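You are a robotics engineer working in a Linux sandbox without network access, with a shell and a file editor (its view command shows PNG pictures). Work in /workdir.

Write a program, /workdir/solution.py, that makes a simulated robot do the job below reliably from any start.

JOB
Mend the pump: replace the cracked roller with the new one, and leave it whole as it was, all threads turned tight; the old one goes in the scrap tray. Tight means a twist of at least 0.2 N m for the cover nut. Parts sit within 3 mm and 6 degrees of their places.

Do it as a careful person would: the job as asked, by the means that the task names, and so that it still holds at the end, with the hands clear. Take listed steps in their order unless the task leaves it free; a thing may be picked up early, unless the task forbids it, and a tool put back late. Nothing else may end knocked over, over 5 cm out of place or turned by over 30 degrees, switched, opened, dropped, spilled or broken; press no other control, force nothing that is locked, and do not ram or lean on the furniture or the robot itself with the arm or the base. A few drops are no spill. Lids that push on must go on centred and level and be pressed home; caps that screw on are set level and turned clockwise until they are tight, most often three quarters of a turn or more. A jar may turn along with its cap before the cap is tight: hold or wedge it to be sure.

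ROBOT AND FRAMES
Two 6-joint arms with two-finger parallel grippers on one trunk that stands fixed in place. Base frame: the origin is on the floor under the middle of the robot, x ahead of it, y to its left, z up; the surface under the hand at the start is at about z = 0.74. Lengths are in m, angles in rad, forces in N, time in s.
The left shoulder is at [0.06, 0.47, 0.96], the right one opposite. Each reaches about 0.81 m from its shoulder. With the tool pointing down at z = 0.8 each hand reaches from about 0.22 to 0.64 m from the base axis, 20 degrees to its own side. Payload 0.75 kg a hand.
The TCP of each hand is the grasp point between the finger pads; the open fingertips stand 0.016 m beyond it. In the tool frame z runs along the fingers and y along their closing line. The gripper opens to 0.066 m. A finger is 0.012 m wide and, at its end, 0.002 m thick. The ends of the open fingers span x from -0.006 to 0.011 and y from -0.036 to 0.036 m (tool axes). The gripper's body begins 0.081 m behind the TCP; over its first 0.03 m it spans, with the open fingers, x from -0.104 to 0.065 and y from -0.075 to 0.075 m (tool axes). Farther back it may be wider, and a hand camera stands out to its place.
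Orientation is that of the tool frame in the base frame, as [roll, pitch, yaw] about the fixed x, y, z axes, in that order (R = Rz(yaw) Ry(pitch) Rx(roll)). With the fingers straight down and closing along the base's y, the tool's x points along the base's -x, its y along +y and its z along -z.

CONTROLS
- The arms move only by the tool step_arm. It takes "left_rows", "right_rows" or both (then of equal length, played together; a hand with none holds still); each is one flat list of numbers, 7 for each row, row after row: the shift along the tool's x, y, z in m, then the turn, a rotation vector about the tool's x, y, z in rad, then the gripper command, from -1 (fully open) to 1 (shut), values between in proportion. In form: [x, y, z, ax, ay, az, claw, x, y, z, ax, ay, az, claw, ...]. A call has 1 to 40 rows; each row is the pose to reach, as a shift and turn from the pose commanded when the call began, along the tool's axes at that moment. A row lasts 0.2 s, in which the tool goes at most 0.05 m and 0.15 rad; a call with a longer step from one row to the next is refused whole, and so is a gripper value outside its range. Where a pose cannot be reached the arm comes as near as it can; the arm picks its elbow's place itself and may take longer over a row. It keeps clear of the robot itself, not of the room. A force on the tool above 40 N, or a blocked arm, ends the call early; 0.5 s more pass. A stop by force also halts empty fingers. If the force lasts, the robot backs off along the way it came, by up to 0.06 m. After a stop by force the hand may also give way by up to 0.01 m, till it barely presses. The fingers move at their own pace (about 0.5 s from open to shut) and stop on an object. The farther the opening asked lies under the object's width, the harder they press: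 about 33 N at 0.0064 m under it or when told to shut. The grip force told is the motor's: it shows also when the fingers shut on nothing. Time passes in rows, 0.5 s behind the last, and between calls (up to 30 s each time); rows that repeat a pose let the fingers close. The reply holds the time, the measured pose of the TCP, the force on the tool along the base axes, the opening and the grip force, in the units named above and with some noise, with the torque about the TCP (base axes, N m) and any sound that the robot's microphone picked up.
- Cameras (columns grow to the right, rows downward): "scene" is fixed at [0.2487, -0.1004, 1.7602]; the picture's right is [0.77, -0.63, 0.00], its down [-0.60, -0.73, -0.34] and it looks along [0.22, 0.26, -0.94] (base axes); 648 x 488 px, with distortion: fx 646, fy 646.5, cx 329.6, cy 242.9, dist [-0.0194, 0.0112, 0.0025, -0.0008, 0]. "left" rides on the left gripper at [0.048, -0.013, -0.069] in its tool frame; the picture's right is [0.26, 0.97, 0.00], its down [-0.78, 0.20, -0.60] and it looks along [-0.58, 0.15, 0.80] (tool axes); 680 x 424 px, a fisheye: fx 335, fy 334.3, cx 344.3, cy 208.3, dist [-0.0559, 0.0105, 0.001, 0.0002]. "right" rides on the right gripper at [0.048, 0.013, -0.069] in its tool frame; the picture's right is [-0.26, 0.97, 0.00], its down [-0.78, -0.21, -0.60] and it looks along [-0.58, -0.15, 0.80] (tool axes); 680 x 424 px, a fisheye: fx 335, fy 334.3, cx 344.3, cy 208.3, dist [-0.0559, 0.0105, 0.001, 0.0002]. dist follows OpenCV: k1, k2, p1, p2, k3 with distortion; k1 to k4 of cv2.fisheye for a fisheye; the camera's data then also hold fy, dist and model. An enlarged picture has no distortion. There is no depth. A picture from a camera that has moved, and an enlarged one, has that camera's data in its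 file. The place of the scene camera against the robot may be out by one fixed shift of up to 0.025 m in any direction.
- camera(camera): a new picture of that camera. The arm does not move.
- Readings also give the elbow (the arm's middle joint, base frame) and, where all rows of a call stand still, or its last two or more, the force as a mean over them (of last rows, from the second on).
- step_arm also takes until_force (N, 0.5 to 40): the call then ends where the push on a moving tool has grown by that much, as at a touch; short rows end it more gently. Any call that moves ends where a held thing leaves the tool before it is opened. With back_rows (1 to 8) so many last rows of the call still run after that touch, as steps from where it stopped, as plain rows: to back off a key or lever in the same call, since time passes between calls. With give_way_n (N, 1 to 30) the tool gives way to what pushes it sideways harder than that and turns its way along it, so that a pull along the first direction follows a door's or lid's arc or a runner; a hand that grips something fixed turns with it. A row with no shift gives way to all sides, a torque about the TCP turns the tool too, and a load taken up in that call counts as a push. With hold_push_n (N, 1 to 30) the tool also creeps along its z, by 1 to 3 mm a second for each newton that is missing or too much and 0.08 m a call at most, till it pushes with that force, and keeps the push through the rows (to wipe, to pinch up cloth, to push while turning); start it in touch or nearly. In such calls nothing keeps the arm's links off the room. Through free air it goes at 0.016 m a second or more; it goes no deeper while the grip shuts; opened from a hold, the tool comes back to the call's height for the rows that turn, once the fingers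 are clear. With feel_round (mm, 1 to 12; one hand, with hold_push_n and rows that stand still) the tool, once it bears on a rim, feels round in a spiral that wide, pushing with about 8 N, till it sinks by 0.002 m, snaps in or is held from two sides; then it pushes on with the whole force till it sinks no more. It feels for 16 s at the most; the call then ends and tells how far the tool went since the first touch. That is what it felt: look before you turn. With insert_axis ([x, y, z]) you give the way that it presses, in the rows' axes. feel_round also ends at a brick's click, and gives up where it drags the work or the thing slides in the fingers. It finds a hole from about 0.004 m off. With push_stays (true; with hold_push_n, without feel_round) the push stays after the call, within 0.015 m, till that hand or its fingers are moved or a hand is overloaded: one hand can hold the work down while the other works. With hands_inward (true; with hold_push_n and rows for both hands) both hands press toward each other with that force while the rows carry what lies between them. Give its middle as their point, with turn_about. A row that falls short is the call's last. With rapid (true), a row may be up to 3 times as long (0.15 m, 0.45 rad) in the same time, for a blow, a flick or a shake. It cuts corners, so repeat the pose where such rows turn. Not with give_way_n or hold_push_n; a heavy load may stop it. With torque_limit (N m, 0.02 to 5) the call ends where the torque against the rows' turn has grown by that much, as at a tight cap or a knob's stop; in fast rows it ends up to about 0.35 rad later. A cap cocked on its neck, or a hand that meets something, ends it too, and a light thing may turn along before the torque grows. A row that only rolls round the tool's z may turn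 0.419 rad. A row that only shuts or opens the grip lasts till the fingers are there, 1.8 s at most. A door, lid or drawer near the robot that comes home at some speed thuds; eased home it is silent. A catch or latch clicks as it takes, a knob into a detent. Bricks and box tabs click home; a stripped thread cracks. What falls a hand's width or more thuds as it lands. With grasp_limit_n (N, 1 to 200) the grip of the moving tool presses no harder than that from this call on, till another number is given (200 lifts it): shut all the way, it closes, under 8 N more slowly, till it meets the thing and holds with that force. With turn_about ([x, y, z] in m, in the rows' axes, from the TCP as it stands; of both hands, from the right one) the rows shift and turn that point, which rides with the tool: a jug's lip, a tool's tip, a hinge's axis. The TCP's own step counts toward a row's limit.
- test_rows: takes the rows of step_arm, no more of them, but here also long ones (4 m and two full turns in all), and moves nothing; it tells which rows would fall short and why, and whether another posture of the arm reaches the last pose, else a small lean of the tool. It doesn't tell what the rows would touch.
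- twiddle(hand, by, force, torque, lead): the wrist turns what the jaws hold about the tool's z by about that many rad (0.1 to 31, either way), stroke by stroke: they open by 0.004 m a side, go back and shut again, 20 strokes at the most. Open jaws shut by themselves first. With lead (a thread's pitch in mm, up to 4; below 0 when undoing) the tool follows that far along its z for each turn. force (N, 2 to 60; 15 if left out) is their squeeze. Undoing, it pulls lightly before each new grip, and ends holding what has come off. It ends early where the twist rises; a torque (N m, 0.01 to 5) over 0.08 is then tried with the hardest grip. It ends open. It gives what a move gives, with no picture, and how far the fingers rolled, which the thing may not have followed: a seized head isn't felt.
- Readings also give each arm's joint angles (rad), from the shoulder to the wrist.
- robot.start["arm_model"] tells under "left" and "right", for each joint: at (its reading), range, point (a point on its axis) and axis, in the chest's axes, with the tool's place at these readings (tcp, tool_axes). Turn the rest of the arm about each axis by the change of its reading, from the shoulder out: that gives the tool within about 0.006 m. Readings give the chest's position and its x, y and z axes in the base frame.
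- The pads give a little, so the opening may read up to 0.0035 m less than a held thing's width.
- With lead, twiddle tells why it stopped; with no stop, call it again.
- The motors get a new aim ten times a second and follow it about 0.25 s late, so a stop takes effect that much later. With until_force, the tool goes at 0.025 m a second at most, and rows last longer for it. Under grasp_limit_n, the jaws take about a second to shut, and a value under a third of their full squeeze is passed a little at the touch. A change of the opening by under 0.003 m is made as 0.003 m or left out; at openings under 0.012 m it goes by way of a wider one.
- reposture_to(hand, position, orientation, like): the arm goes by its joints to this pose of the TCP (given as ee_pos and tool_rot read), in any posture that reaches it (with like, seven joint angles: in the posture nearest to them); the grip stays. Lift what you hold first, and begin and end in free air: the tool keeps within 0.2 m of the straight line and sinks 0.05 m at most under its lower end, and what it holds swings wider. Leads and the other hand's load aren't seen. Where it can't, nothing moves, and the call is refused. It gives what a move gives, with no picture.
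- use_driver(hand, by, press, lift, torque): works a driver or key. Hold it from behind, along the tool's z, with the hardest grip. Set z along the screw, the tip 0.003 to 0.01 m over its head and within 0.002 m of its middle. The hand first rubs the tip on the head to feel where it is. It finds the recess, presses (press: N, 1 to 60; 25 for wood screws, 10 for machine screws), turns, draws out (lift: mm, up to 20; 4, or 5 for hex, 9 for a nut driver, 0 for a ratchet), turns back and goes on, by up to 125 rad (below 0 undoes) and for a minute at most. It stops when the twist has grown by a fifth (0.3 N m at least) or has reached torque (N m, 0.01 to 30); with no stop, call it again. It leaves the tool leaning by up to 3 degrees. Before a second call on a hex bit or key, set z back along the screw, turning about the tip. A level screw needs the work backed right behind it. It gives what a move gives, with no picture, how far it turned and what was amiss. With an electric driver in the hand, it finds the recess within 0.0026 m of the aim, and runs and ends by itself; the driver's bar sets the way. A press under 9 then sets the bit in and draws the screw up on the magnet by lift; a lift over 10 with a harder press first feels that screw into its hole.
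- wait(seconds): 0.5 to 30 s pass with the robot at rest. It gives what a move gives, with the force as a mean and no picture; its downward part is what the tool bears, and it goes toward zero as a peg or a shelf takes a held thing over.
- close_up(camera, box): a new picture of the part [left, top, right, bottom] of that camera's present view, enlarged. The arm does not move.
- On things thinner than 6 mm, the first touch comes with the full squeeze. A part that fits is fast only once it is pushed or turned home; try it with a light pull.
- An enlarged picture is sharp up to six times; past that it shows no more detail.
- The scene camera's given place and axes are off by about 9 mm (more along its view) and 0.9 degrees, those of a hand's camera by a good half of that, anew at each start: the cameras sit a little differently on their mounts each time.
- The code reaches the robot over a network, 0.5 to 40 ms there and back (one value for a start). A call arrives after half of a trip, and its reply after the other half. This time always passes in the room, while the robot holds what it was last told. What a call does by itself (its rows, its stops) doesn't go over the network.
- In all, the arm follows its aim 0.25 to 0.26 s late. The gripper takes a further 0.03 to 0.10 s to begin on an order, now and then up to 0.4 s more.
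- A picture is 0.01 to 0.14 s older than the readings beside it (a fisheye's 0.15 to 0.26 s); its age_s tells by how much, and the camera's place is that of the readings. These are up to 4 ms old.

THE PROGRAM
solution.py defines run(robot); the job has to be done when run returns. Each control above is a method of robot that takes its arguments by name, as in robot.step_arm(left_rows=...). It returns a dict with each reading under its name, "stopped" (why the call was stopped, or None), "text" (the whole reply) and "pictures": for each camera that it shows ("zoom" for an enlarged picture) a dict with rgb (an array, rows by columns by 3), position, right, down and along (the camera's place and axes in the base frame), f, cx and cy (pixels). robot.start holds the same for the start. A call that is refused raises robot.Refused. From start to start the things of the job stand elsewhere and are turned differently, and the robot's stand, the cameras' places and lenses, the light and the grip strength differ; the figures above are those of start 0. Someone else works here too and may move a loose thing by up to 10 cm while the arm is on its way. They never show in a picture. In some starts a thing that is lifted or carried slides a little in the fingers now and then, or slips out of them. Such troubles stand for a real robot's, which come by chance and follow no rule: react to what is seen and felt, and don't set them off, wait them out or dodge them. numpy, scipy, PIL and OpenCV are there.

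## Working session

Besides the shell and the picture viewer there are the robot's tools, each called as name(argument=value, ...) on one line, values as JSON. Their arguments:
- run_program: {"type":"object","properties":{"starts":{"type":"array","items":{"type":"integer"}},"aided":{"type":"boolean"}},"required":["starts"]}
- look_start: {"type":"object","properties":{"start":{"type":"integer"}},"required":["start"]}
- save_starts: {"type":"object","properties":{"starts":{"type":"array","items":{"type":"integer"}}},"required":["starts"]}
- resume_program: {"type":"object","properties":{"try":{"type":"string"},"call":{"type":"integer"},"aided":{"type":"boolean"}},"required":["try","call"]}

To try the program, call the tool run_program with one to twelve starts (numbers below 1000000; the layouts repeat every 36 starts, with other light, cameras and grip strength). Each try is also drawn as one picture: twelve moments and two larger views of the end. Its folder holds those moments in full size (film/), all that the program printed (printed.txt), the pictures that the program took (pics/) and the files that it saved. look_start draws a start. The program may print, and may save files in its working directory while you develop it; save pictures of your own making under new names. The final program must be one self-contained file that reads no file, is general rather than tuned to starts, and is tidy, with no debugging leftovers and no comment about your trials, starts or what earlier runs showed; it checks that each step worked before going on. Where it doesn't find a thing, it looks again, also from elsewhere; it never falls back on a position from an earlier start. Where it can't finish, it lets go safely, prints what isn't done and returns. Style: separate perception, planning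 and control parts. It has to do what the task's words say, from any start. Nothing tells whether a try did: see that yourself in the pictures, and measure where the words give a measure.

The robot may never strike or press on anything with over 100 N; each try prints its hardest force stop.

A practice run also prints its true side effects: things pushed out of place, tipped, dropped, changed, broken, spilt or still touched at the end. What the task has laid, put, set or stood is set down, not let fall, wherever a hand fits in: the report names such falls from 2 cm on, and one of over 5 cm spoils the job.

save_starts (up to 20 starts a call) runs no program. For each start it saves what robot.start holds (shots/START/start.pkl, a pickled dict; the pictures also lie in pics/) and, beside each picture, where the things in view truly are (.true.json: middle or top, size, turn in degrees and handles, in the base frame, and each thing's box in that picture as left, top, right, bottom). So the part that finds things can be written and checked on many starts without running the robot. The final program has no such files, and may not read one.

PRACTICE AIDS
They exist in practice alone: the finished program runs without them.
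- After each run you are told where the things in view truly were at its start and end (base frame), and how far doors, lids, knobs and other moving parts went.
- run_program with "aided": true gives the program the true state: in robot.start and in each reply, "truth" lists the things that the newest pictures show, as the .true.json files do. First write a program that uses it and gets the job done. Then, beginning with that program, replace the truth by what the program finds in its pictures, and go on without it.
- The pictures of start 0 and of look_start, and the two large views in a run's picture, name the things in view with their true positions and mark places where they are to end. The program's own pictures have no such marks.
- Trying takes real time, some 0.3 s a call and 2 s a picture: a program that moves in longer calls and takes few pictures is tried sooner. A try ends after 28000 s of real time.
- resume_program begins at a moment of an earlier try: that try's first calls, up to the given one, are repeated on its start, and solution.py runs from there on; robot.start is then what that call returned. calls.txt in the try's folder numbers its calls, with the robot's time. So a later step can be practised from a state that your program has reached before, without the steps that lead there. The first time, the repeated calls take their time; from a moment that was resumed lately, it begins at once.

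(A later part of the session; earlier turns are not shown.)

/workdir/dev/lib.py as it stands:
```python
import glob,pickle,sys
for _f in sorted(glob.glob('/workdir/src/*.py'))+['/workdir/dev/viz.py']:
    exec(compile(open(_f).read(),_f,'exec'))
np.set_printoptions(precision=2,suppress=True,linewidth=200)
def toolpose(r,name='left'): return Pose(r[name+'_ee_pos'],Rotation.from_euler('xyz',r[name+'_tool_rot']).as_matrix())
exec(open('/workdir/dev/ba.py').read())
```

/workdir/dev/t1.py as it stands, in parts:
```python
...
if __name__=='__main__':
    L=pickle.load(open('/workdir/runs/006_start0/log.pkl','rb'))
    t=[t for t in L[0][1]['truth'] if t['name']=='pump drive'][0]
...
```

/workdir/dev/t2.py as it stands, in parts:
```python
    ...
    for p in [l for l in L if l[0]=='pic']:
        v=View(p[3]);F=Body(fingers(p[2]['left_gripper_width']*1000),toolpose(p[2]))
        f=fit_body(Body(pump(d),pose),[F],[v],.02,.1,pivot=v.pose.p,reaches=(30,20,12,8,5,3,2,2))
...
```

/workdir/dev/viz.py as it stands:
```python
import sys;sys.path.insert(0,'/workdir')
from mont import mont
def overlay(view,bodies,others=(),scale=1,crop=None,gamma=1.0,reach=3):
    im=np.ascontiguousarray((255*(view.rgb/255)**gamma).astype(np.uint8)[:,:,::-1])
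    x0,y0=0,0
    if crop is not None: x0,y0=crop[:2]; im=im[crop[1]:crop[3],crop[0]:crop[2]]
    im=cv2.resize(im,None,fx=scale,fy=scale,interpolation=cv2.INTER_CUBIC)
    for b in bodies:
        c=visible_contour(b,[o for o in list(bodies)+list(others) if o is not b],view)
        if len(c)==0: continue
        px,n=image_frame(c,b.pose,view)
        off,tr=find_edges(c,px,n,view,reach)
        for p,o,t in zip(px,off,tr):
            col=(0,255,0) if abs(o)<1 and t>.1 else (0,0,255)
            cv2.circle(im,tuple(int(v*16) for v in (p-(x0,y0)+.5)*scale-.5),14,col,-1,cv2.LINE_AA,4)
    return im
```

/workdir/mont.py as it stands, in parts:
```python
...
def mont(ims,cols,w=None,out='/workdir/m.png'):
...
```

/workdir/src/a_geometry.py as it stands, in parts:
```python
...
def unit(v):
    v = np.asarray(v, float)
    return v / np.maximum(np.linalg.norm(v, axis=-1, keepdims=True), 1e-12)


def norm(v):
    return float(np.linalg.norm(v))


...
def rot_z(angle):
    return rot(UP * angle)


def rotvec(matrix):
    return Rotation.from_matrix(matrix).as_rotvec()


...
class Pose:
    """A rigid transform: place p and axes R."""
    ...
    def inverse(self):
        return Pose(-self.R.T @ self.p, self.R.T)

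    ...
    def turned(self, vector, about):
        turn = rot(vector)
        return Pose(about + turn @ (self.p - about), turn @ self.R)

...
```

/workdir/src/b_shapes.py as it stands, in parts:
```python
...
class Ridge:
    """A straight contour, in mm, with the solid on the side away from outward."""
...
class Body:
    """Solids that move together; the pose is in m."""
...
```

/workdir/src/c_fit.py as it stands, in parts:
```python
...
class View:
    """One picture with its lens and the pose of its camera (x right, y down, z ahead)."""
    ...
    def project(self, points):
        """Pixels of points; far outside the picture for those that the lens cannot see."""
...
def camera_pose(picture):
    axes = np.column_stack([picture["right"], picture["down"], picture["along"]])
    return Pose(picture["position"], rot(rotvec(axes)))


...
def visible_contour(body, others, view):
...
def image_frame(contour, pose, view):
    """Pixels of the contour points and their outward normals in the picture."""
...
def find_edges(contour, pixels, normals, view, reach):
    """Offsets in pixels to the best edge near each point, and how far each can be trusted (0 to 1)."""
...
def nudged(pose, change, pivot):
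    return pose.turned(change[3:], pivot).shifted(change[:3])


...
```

View /workdir/m.png

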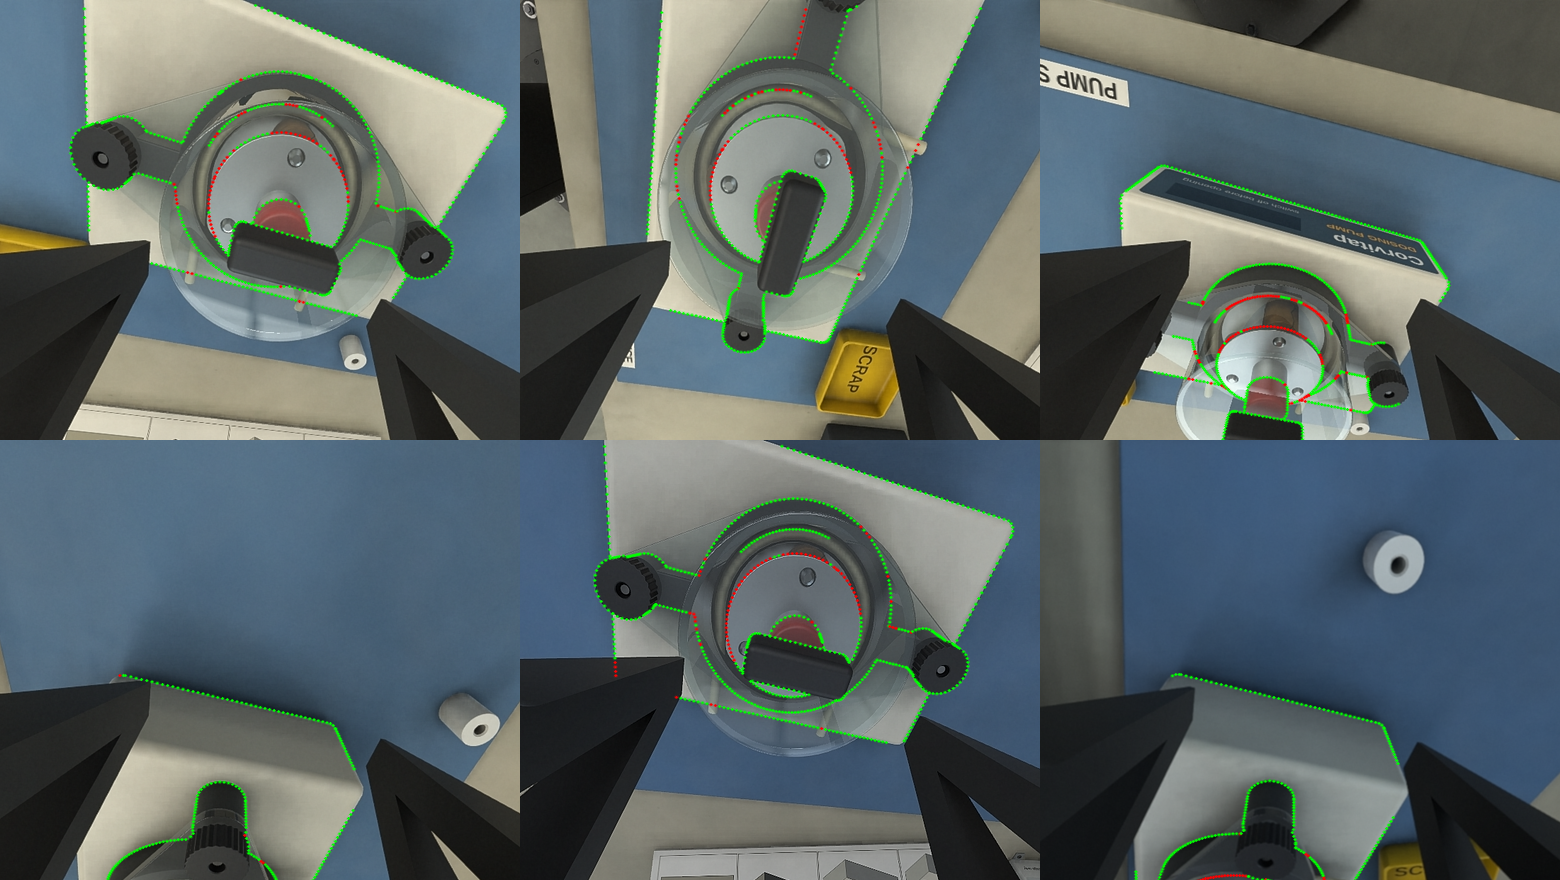

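```bash
cd /workdir; cat > dev/t3.py <<'E'
exec(open('/workdir/dev/lib.py').read())
from scipy.optimize import least_squares
d,obs=pickle.load(open('/workdir/dev/ba1.pkl','rb'))
def fk(M,q):
    T=Pose()
    fr=[]
    for j in range(7):
        a=np.array(M['axis'][j]);p=np.array(M['point'][j])+[0,0,.96]
        fr.append((T(p),T.R@a))
        if norm(a)>0: T=T@Pose().turned(unit(a)*(q[j]-M['at'][j]),p)
    return T@Pose(np.array(M['tcp'])+[0,0,.96],rot(rotvec(np.array(M['tool_axes']).T))),fr
def ik(M,T,q):
    q=np.array(q,float)
    for i in range(5):
        P,fr=fk(M,q);J=np.array([np.r_[np.cross(a,P.p-p),a] for p,a in fr]).T
        q+=np.linalg.lstsq(J,np.r_[T.p-P.p,rotvec(T.R@P.R.T)],rcond=None)[0]
    return q
if __name__=='__main__':
  for run in ['006_start0','006_start4','006_start22']:
    L=pickle.load(open(f'/workdir/runs/{run}/log.pkl','rb'));M=L[0][1]['arm_model']['left']
    O=[o for o in obs if o['run']==run];D=[]
    for o in O:
        T=toolpose(o['r']);q=ik(M,T,o['r']['left_joint angles'])
        cam=Pose(*o['cam']);fit=Pose(*o['pose'])@Pose((0,0,-.00216));tr=Pose(*o['true'])
        D.append((q,T.inverse()@cam,tr@fit.inverse()@cam))
        if run=='006_start0': print('dq',(q-o['r']['left_joint angles'])*1000,'pump in read',(fit((0,0,.1))-tr((0,0,.1)))*1000,rotvec(fit.R@tr.R.T)/DEG)
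    print('mount',D[0][1].p*1000,rotvec(D[0][1].R),D[-1][1].p*1000,rotvec(D[-1][1].R))
    def res(x):
        out=[]
        for q,m,c in D:
            P,fr=fk(M,q);g=np.array([np.cross(fr[6][0]-p,-UP)@a for p,a in fr]);g[5]=np.cross(P.p-fr[5][0],-UP)@fr[5][1]
            dq=np.zeros(7);dq[[0,1,3,4,5]]=x[6:11];dq[[1,3]]+=x[11:13]*(g[[1,3]]-.4)
            e=Pose(x[13:16],rot_z(x[16]))@fk(M,q+dq)[0]@m
            T=Pose(x[13:16],rot_z(x[16]))@fk(M,q+dq)[0]@Pose(m.p+x[:3],rot(x[3:6])@m.R)
            out+=list((T.p-c.p)*1000/.5)+list(rotvec(T.R@c.R.T)/DEG/.15)
        return np.r_[out,x[13:16]/.0005,x[16]/.005,x[11:13]/.1]
    s=least_squares(res,np.zeros(17),loss='soft_l1');x=s.x
    r=s.fun[:-6].reshape(-1,6)*[.5,.5,.5,.15,.15,.15]
    print(run,'mount',x[:3]*1000,x[3:6]/DEG,'offs',x[6:11]/DEG,'comp',x[11:13],'rms',r.std(0))
    if run=='006_start0': print(r)
E
python3 dev/t3.py
```

```text
dq [ 0.49  0.79 -0.   -1.49  0.42  0.48  0.16] pump in read [-8.64  9.04 -1.09] [ 0.23  2.8  -2.14]
dq [-1.2  -0.72  0.    0.52  0.27  0.15 -1.69] pump in read [-3.57  7.94 -1.41] [ 0.19  2.78 -1.36]
dq [-0.47 -0.45  0.   -0.59 -0.66  1.82 -0.17] pump in read [-3.78  8.   -1.12] [ 0.19  2.81 -1.38]
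dq [-1.17  0.06  0.    2.19  0.34 -2.47 -0.88] pump in read [-3.79  7.99 -1.08] [ 0.18  2.8  -1.38]
dq [-1.82  0.22  0.    0.93  0.9  -0.21 -1.59] pump in read [-3.7   7.83 -1.25] [ 0.17  2.77 -1.38]
dq [ 0.01 -0.79  0.    0.93 -0.13 -0.78 -0.39] pump in read [-2.81  6.81 -1.31] [ 0.01  2.88 -1.38]
dq [-0.39 -1.02  0.    1.66  0.59 -1.03 -0.88] pump in read [-2.98  7.55 -1.21] [ 0.04  2.81 -1.36]
dq [ 0.09  0.54  0.    0.37 -0.09 -0.32  0.52] pump in read [-4.78  7.77 -1.17] [ 0.25  2.87 -1.37]
dq [-0.17  1.3  -0.    0.46  0.75  0.4   0.54] pump in read [-5.24  7.2  -1.09] [ 0.28  2.98 -1.4 ]
dq [ 0.57  0.7  -0.    2.05 -0.41 -1.1   1.7 ] pump in read [-5.42  6.38 -1.14] [-0.35  2.78 -1.14]
dq [ 0.63  0.25 -0.   -0.76 -0.43  0.76  0.87] pump in read [-4.49  5.01 -1.26] [-0.4   2.85 -1.14]
dq [ 0.17 -1.7   0.    5.18  0.7  -3.06  1.76] pump in read [ 0.68  7.39 -0.79] [ 0.44  2.81 -1.65]
dq [ 0.13  1.12 -0.   -0.04  0.18  0.85 -1.45] pump in read [-0.06  9.23 -0.3 ] [ 0.6   2.73 -1.69]
dq [-0.29 -0.57  0.    0.52  0.28 -0.77 -1.06] pump in read [-2.81  8.37 -6.43] [ 0.6   2.6  -1.04]
dq [-0.68  0.22  0.   -0.26  0.99 -0.25  0.76] pump in read [-6.09  2.67 -0.33] [-0.81  2.75 -1.06]
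dq [-0.52  0.69  0.    0.19  1.59 -0.2  -1.14] pump in read [-1.3   3.71 -0.28] [-0.63  2.6  -0.75]
dq [ 0.42  2.03  0.   -0.66  0.25  0.23 -1.05] pump in read [-4.04  8.02 -1.19] [ 0.18  2.78 -1.39]
mount [ 48.14 -11.98 -69.38] [-0.54 -0.42  1.27] [ 48.18 -12.18 -69.2 ] [-0.54 -0.42  1.26]
006_start0 mount [-0.98 -3.   -4.96] [ 0.06  0.13 -2.27] offs [ 1.8   0.67 -0.51 -2.07 -2.3 ] comp [ 0.   -0.01] rms [0.43 0.3  0.28 0.06 0.03 0.05]
[[ 0.77 -0.06  0.25 -0.01  0.09  0.09]
 [ 0.06 -0.17 -0.07  0.01 -0.    0.02]
 [-0.05 -0.07  0.22  0.01  0.02  0.01]
 [-0.08 -0.05  0.25  0.01  0.01  0.  ]
 [-0.02 -0.18  0.05  0.01 -0.01  0.  ]
 [-0.25  0.16  0.05  0.02  0.01 -0.  ]
 [-0.06  0.05  0.13 -0.01  0.01  0.02]
 [-0.02  0.03  0.14  0.01  0.01  0.01]
 [ 0.01  0.26  0.18  0.03  0.01 -0.02]
 [ 0.51  0.69 -0.12 -0.14  0.02 -0.04]
 [ 0.3   0.35 -0.32 -0.02  0.01 -0.03]
 [-1.08 -0.69 -0.21  0.12 -0.02  0.08]
 [-0.66 -0.31 -0.21  0.11 -0.02  0.05]
 [-0.22  0.33  0.17 -0.07 -0.08 -0.01]
 [ 0.61  0.31 -0.79 -0.06 -0.   -0.05]
 [ 0.21 -0.03 -0.37 -0.05 -0.02 -0.14]
 [-0.01 -0.02  0.29 -0.    0.01  0.01]]
mount [ 48.79 -13.26 -68.2 ] [-0.55 -0.42  1.26] [ 48.52 -13.06 -68.09] [-0.55 -0.42  1.26]
006_start4 mount [-7.24 -2.55 -4.5 ] [-0.05 -0.16  1.74] offs [-0.18  0.12 -0.1   0.26  0.53] comp [-0.01  0.03] rms [0.15 0.26 0.26 0.09 0.04 0.02]
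mount [ 48.03 -12.3  -68.87] [-0.54 -0.42  1.27] [ 48.21 -12.12 -68.72] [-0.54 -0.42  1.27]
006_start22 mount [ 3.17 -1.86 -5.48] [-0.29 -0.35  0.66] offs [-0.1  -0.02 -0.15  0.99 -0.89] comp [-0.01 -0.02] rms [0.14 0.17 0.24 0.05 0.03 0.04]
```

```bash
cd /workdir; cat > dev/t4.py <<'E'
exec(open('/workdir/dev/lib.py').read())
L=pickle.load(open('/workdir/runs/006_start0/log.pkl','rb'))
P=[l for l in L if l[0]=='pic']
print([p[2]['left_gripper_width'] for p in P[:6]])
def crop(i,x0,y0,x1,y1,s):
    im=P[i][3]['rgb'][y0:y1,x0:x1,::-1]
    im=cv2.resize((255*np.clip(im/160,0,1)**.7).astype(np.uint8),None,fx=s,fy=s,interpolation=cv2.INTER_CUBIC)
    for x in range((x0//20+1)*20,x1,20): cv2.putText(im,str(x),(int((x-x0+.5)*s),12),0,.4,(0,0,255));cv2.line(im,(int((x-x0+.5)*s),0),(int((x-x0+.5)*s),20),(0,0,255))
    for y in range((y0//20+1)*20,y1,20): cv2.putText(im,str(y),(0,int((y-y0+.5)*s)),0,.4,(0,0,255));cv2.line(im,(0,int((y-y0+.5)*s)),(30,int((y-y0+.5)*s)),(0,0,255))
    return im
mont([crop(9,110,220,570,400,3),crop(2,110,220,570,400,3)],1)
E
python3 dev/t4.py
```

```text
[0.066, 0.066, 0.043, 0.023, 0.0, 0.0658]
```

View /workdir/m.png

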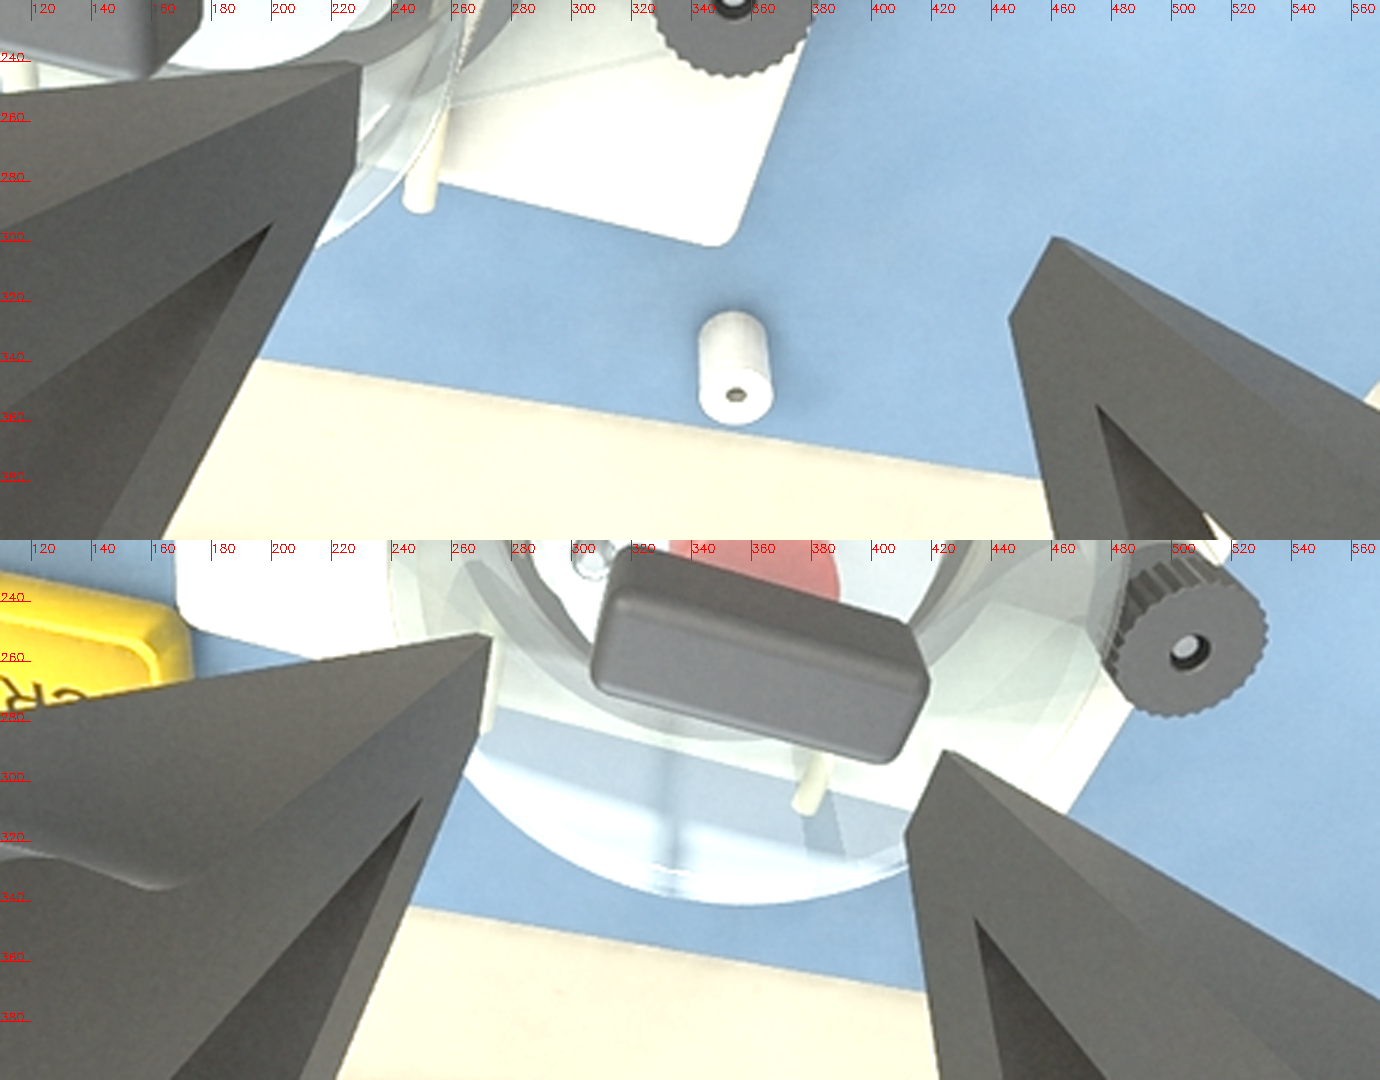

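```bash
cd /workdir; cat > dev/t5.py <<'E'
exec(open('/workdir/dev/lib.py').read())
from scipy.optimize import least_squares
def ridges(w,g):
    x0,hw,th,kb,kc,my,dy,lean=g;S=[]
    for s in (1,-1):
        y=w/2+dy
        S+=[Ridge((x0+hw-.5,s*y,16),(x0-hw+.5,s*y,16),(0,-s,1)),
            Ridge((x0-hw-kb*1,s*(y+lean),15),(x0-hw-kb*24,s*(y+24*lean),-8),(-1,-s,0)),
            Ridge((x0+hw+kc*1,s*(y+th+my*1),15),(x0+hw+kc*18,s*(y+th+my*18),-2),(1,s*.2,1))]
    return S
g=np.array([0,6,2,.1,.1,.5,0,0.])
runs=['006_start0','006_start4','006_start22'];ref=np.array([[-.98,-3,-4.96],[-7.24,-2.55,-4.5],[3.17,-1.86,-5.48]])
V=[];X=np.zeros((3,6))
for k,run in enumerate(runs):
    L=pickle.load(open(f'/workdir/runs/{run}/log.pkl','rb'));P=[l for l in L if l[0]=='pic']
    m=toolpose(P[0][2]).inverse()@camera_pose(P[0][3])
    for i in [0,2,3,9,13,15]: V.append((k,View(P[i][3],m),P[i][2]['left_gripper_width']*1000))
X[:,:2]=-ref[:,:2]*MM
for reach in [30,25,20,14,10,8,6,4,3,2,2]:
    D=[]
    for k,v,w in V:
        b=Body(ridges(w,g),nudged(Pose(),X[k],v.pose.p));c=visible_contour(b,[],v);c.step[:]=-1/3**.5
        px,n=image_frame(c,b.pose,v);off,tr=find_edges(c,px,n,v,reach);D.append((px+n*off[:,None],tr,c.solid))
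    def res(x):
        out=[]
        for (k,v,w),(p,tr,so) in zip(V,D):
            T=nudged(Pose(),x[8+6*k:14+6*k],v.pose.p);S=ridges(w,x[:8])
            a=v.project(T(np.array([s.start for s in S])*MM))[so];b=v.project(T(np.array([s.end for s in S])*MM))[so]
            t=unit(b-a);out.append(((p-a)[:,0]*t[:,1]-(p-a)[:,1]*t[:,0])*tr)
        Y=x[8:].reshape(3,6)
        return np.concatenate(out+[(Y[:,0]+ref[:,0]*MM)/.0003,Y[:,3:].ravel()/.003,(x[:8]-[0,6,2,.1,.1,.5,0,0])/[3,.3,1,.2,.2,.3,.5,.03]])
    s=least_squares(res,np.r_[g,X.ravel()],loss='cauchy',f_scale=max(.4,reach/5),x_scale='jac',max_nfev=12);g=s.x[:8];X=s.x[8:].reshape(3,6)
print(np.round(g,3).tolist(),np.median(np.abs(s.fun)));print(-X[:,:3]*1000,-X[:,3:]/DEG,ref)
mont([overlay(v,[Body(ridges(w,g),nudged(Pose(),X[k],v.pose.p))],crop=(80,200,600,460)) for k,v,w in [V[i] for i in (3,2,9,7,15,14)]],2)
E
python3 dev/t5.py
```

```text
[3.773, 4.964, 1.904, 0.357, 0.2, 0.427, -0.069, 0.096] 0.05520247619809737
[[-0.36 -1.76 -2.47]
 [-7.24 -2.81 -5.05]
 [ 2.58 -2.67 -4.64]] [[ 0.15  0.17 -0.06]
 [-0.07 -0.    0.75]
 [-0.34 -0.04 -0.1 ]] [[-0.98 -3.   -4.96]
 [-7.24 -2.55 -4.5 ]
 [ 3.17 -1.86 -5.48]]
```

View /workdir/m.png

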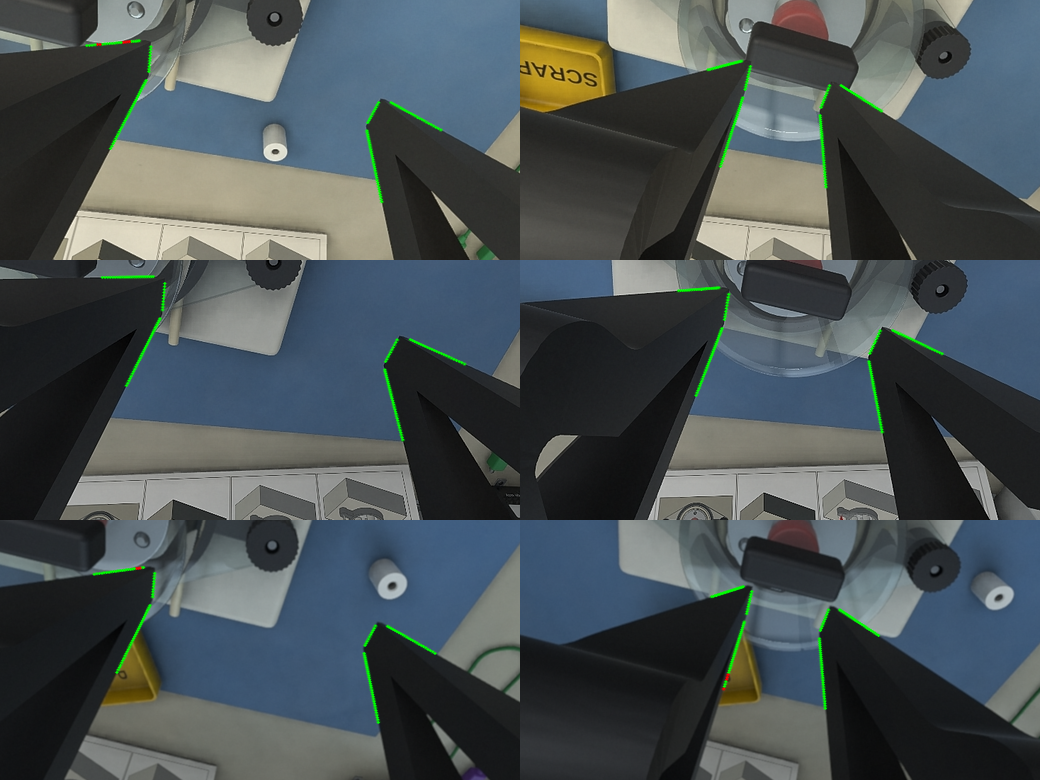

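```bash
cd /workdir; cat > dev/t6.py <<'E'
exec(open('/workdir/dev/t3.py').read().split("if __name__")[0])
np.set_printoptions(precision=1,suppress=True,linewidth=200,formatter={'float':lambda x:'%6.1f'%x})
J=[0,1,3,4,5,6]
for run in ['006_start0','006_start4','006_start22']:
    L=pickle.load(open(f'/workdir/runs/{run}/log.pkl','rb'));M=L[0][1]['arm_model']['left']
    qp=np.array(M['at']);print(run)
    for l in L:
        if l[0]=='go' and l[1]=='left':
            r=l[4];q=ik(M,toolpose(r),r['left_joint angles']);qc=ik(M,Pose(l[2],l[3]),q)
            P,fr=fk(M,q);Jm=np.array([np.r_[np.cross(a,P.p-p),a] for p,a in fr]).T
            tau=Jm.T@np.r_[r['left_ft_force'],r['left_ft_torque']]
            if np.abs(qc-qp).max()>.01 and (run=='006_start0' or np.abs(qc-qp)[:5].max()>.1): print(''.join('+' if x>.02 else '-' if x<-.02 else '0' for x in (qc-qp)[J]),(qc-q)[J]*1000,'tau',tau[J]*100)
            qp=qc
E
python3 dev/t6.py
```

```text
006_start0
-+-0+- [  -3.5    1.4   -1.4    0.1    2.5   -7.1] tau [  21.2   76.1  168.7    8.5  133.4   -2.0]
0-+0-0 [  -3.8  -12.9    4.4    0.3   -1.1   -5.5] tau [  -3.4  -50.1 -137.2    3.6  -83.2    0.9]
00000- [  -1.0  -10.5    1.5   -0.4   -2.0    0.5] tau [  20.9   63.0   82.8   13.6   34.7    1.9]
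00000+ [  -0.7  -10.4    3.0   -0.6   -6.6    6.3] tau [  11.7   44.4   51.6    8.7   15.0   -0.1]
00000+ [  -1.0  -10.3    2.7   -2.1   -5.2    6.7] tau [  24.0   73.7   47.5    5.8   -4.1   -3.0]
00000+ [  -0.7  -11.0    4.6   -0.1   -7.5    6.2] tau [  47.2   95.4   81.0   21.2   11.6   -1.0]
--+0-- [  -2.5  -21.3    8.9   -1.1   -4.8   -2.9] tau [ -34.1   -9.7 -139.9  -14.2  -91.2    1.0]
00000- [  -2.5  -17.6    5.3   -2.2   -3.7    1.5] tau [  28.4    9.7  -63.4   12.6  -46.9    1.1]
++-0++ [  -0.0    8.0  -13.2   -1.2    4.2    6.4] tau [  40.0   76.1  166.3   20.5  131.1    0.9]
00000+ [  -0.0   -4.4   11.0    2.4   -9.3    2.5] tau [   3.2  120.6  206.7    2.5  154.9    1.1]
+-+0-+ [   0.3  -17.0    5.6    3.4   -3.6   -2.2] tau [  15.5   18.4 -115.9   11.9  -86.3   -0.1]
--+00- [   1.1   -5.7   -6.3   -4.7    2.3    3.9] tau [  -5.6   75.2   52.7   -8.4    7.8   -1.9]
0++0-0 [   0.9    6.8    5.8   -7.3   -0.2    6.0] tau [  -9.4  -32.0  -40.4   -4.4   -5.3    0.1]
0--0+0 [   1.5  -13.0  -14.3   -5.7    8.2    5.3] tau [   6.1   84.6   62.7    1.2   -5.5   -2.0]
++-0++ [   0.6    4.3   -3.4    0.3   -1.2    5.8] tau [  32.9   59.3  144.4   20.4   85.7    3.0]
006_start4
++-0++ [  -4.1    7.0  -10.4    1.4    4.8   -4.4] tau [   0.1   52.9  134.0    5.2   70.4   -1.0]
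0++0-0 [  -3.4    7.2    2.6    2.5   -2.9   -5.5] tau [   3.1  -46.0  -29.9    6.0   14.4   -0.0]
--+0-- [  -1.0  -19.2    9.9   -0.0   -5.8   -2.4] tau [  18.5    7.4 -111.6    8.3  -66.3    2.0]
++-0++ [  -1.7    4.4   -7.6    6.2    2.6   -3.1] tau [  29.2   14.4  108.3   16.7   70.8    3.0]
0-+0-0 [   2.0  -15.5    5.5    7.3   -2.8    1.0] tau [ -10.3   16.0  -88.4   -1.8  -55.1    1.9]
-+-00- [   0.8    8.5   -6.0    0.1   -2.1    2.5] tau [ -20.0   -2.5   35.2  -14.5   32.1   -2.0]
0++0-0 [  -1.3   13.8   -2.1   -1.0   -0.8    3.0] tau [ -12.0  -38.4  -32.8  -11.8    4.3   -3.0]
0--0+0 [  -1.9  -11.3   -4.1   -0.8    1.7    0.0] tau [  10.5   62.5   51.0    4.3   -7.4    2.0]
++-0++ [  -0.4    3.8   -2.6    4.5   -2.8   -0.9] tau [ -11.9   -4.3   32.6   -4.1   33.0   -0.0]
006_start22
++-0-+ [  -2.5    4.1   -5.3    3.6   -3.1    3.1] tau [ -10.8   36.0  139.6   -1.7   95.2    1.0]
00+0-0 [  -1.0    2.6   10.5    4.5   -7.4    2.2] tau [  -7.0  -74.8  -43.0    4.3   11.5    5.0]
--+0-- [  -5.8  -16.5    7.8    3.1   -3.6  -10.6] tau [ -26.9   11.7 -102.2   -6.7  -70.8    3.9]
++-0++ [   0.9    4.3   -4.8    3.0    2.5   -0.1] tau [  27.7   67.9  166.4   13.2   99.7   -3.0]
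+-+0-+ [   0.9  -18.1    9.8    5.8   -6.4    1.3] tau [ -27.4    3.0  -89.8  -17.1  -56.2   -4.1]
--+0-- [  -4.0   -8.7    3.7    1.1   -2.5   -6.1] tau [   2.4  -14.0 -105.4    0.2  -53.0    2.0]
0++0-0 [  -3.1   15.9   -0.9    1.5   -0.7   -5.7] tau [  -5.0  -31.7  -45.1   -2.8   -5.2   -0.0]
0--0+0 [  -4.3   -6.5  -11.2    2.2    1.0   -4.7] tau [ -11.6   56.6   45.2  -11.4  -17.2   -1.9]
++-0++ [   2.2    0.2   -1.0    4.4   -2.9    2.4] tau [  10.9    4.7  103.6    1.4   67.3    1.1]
```

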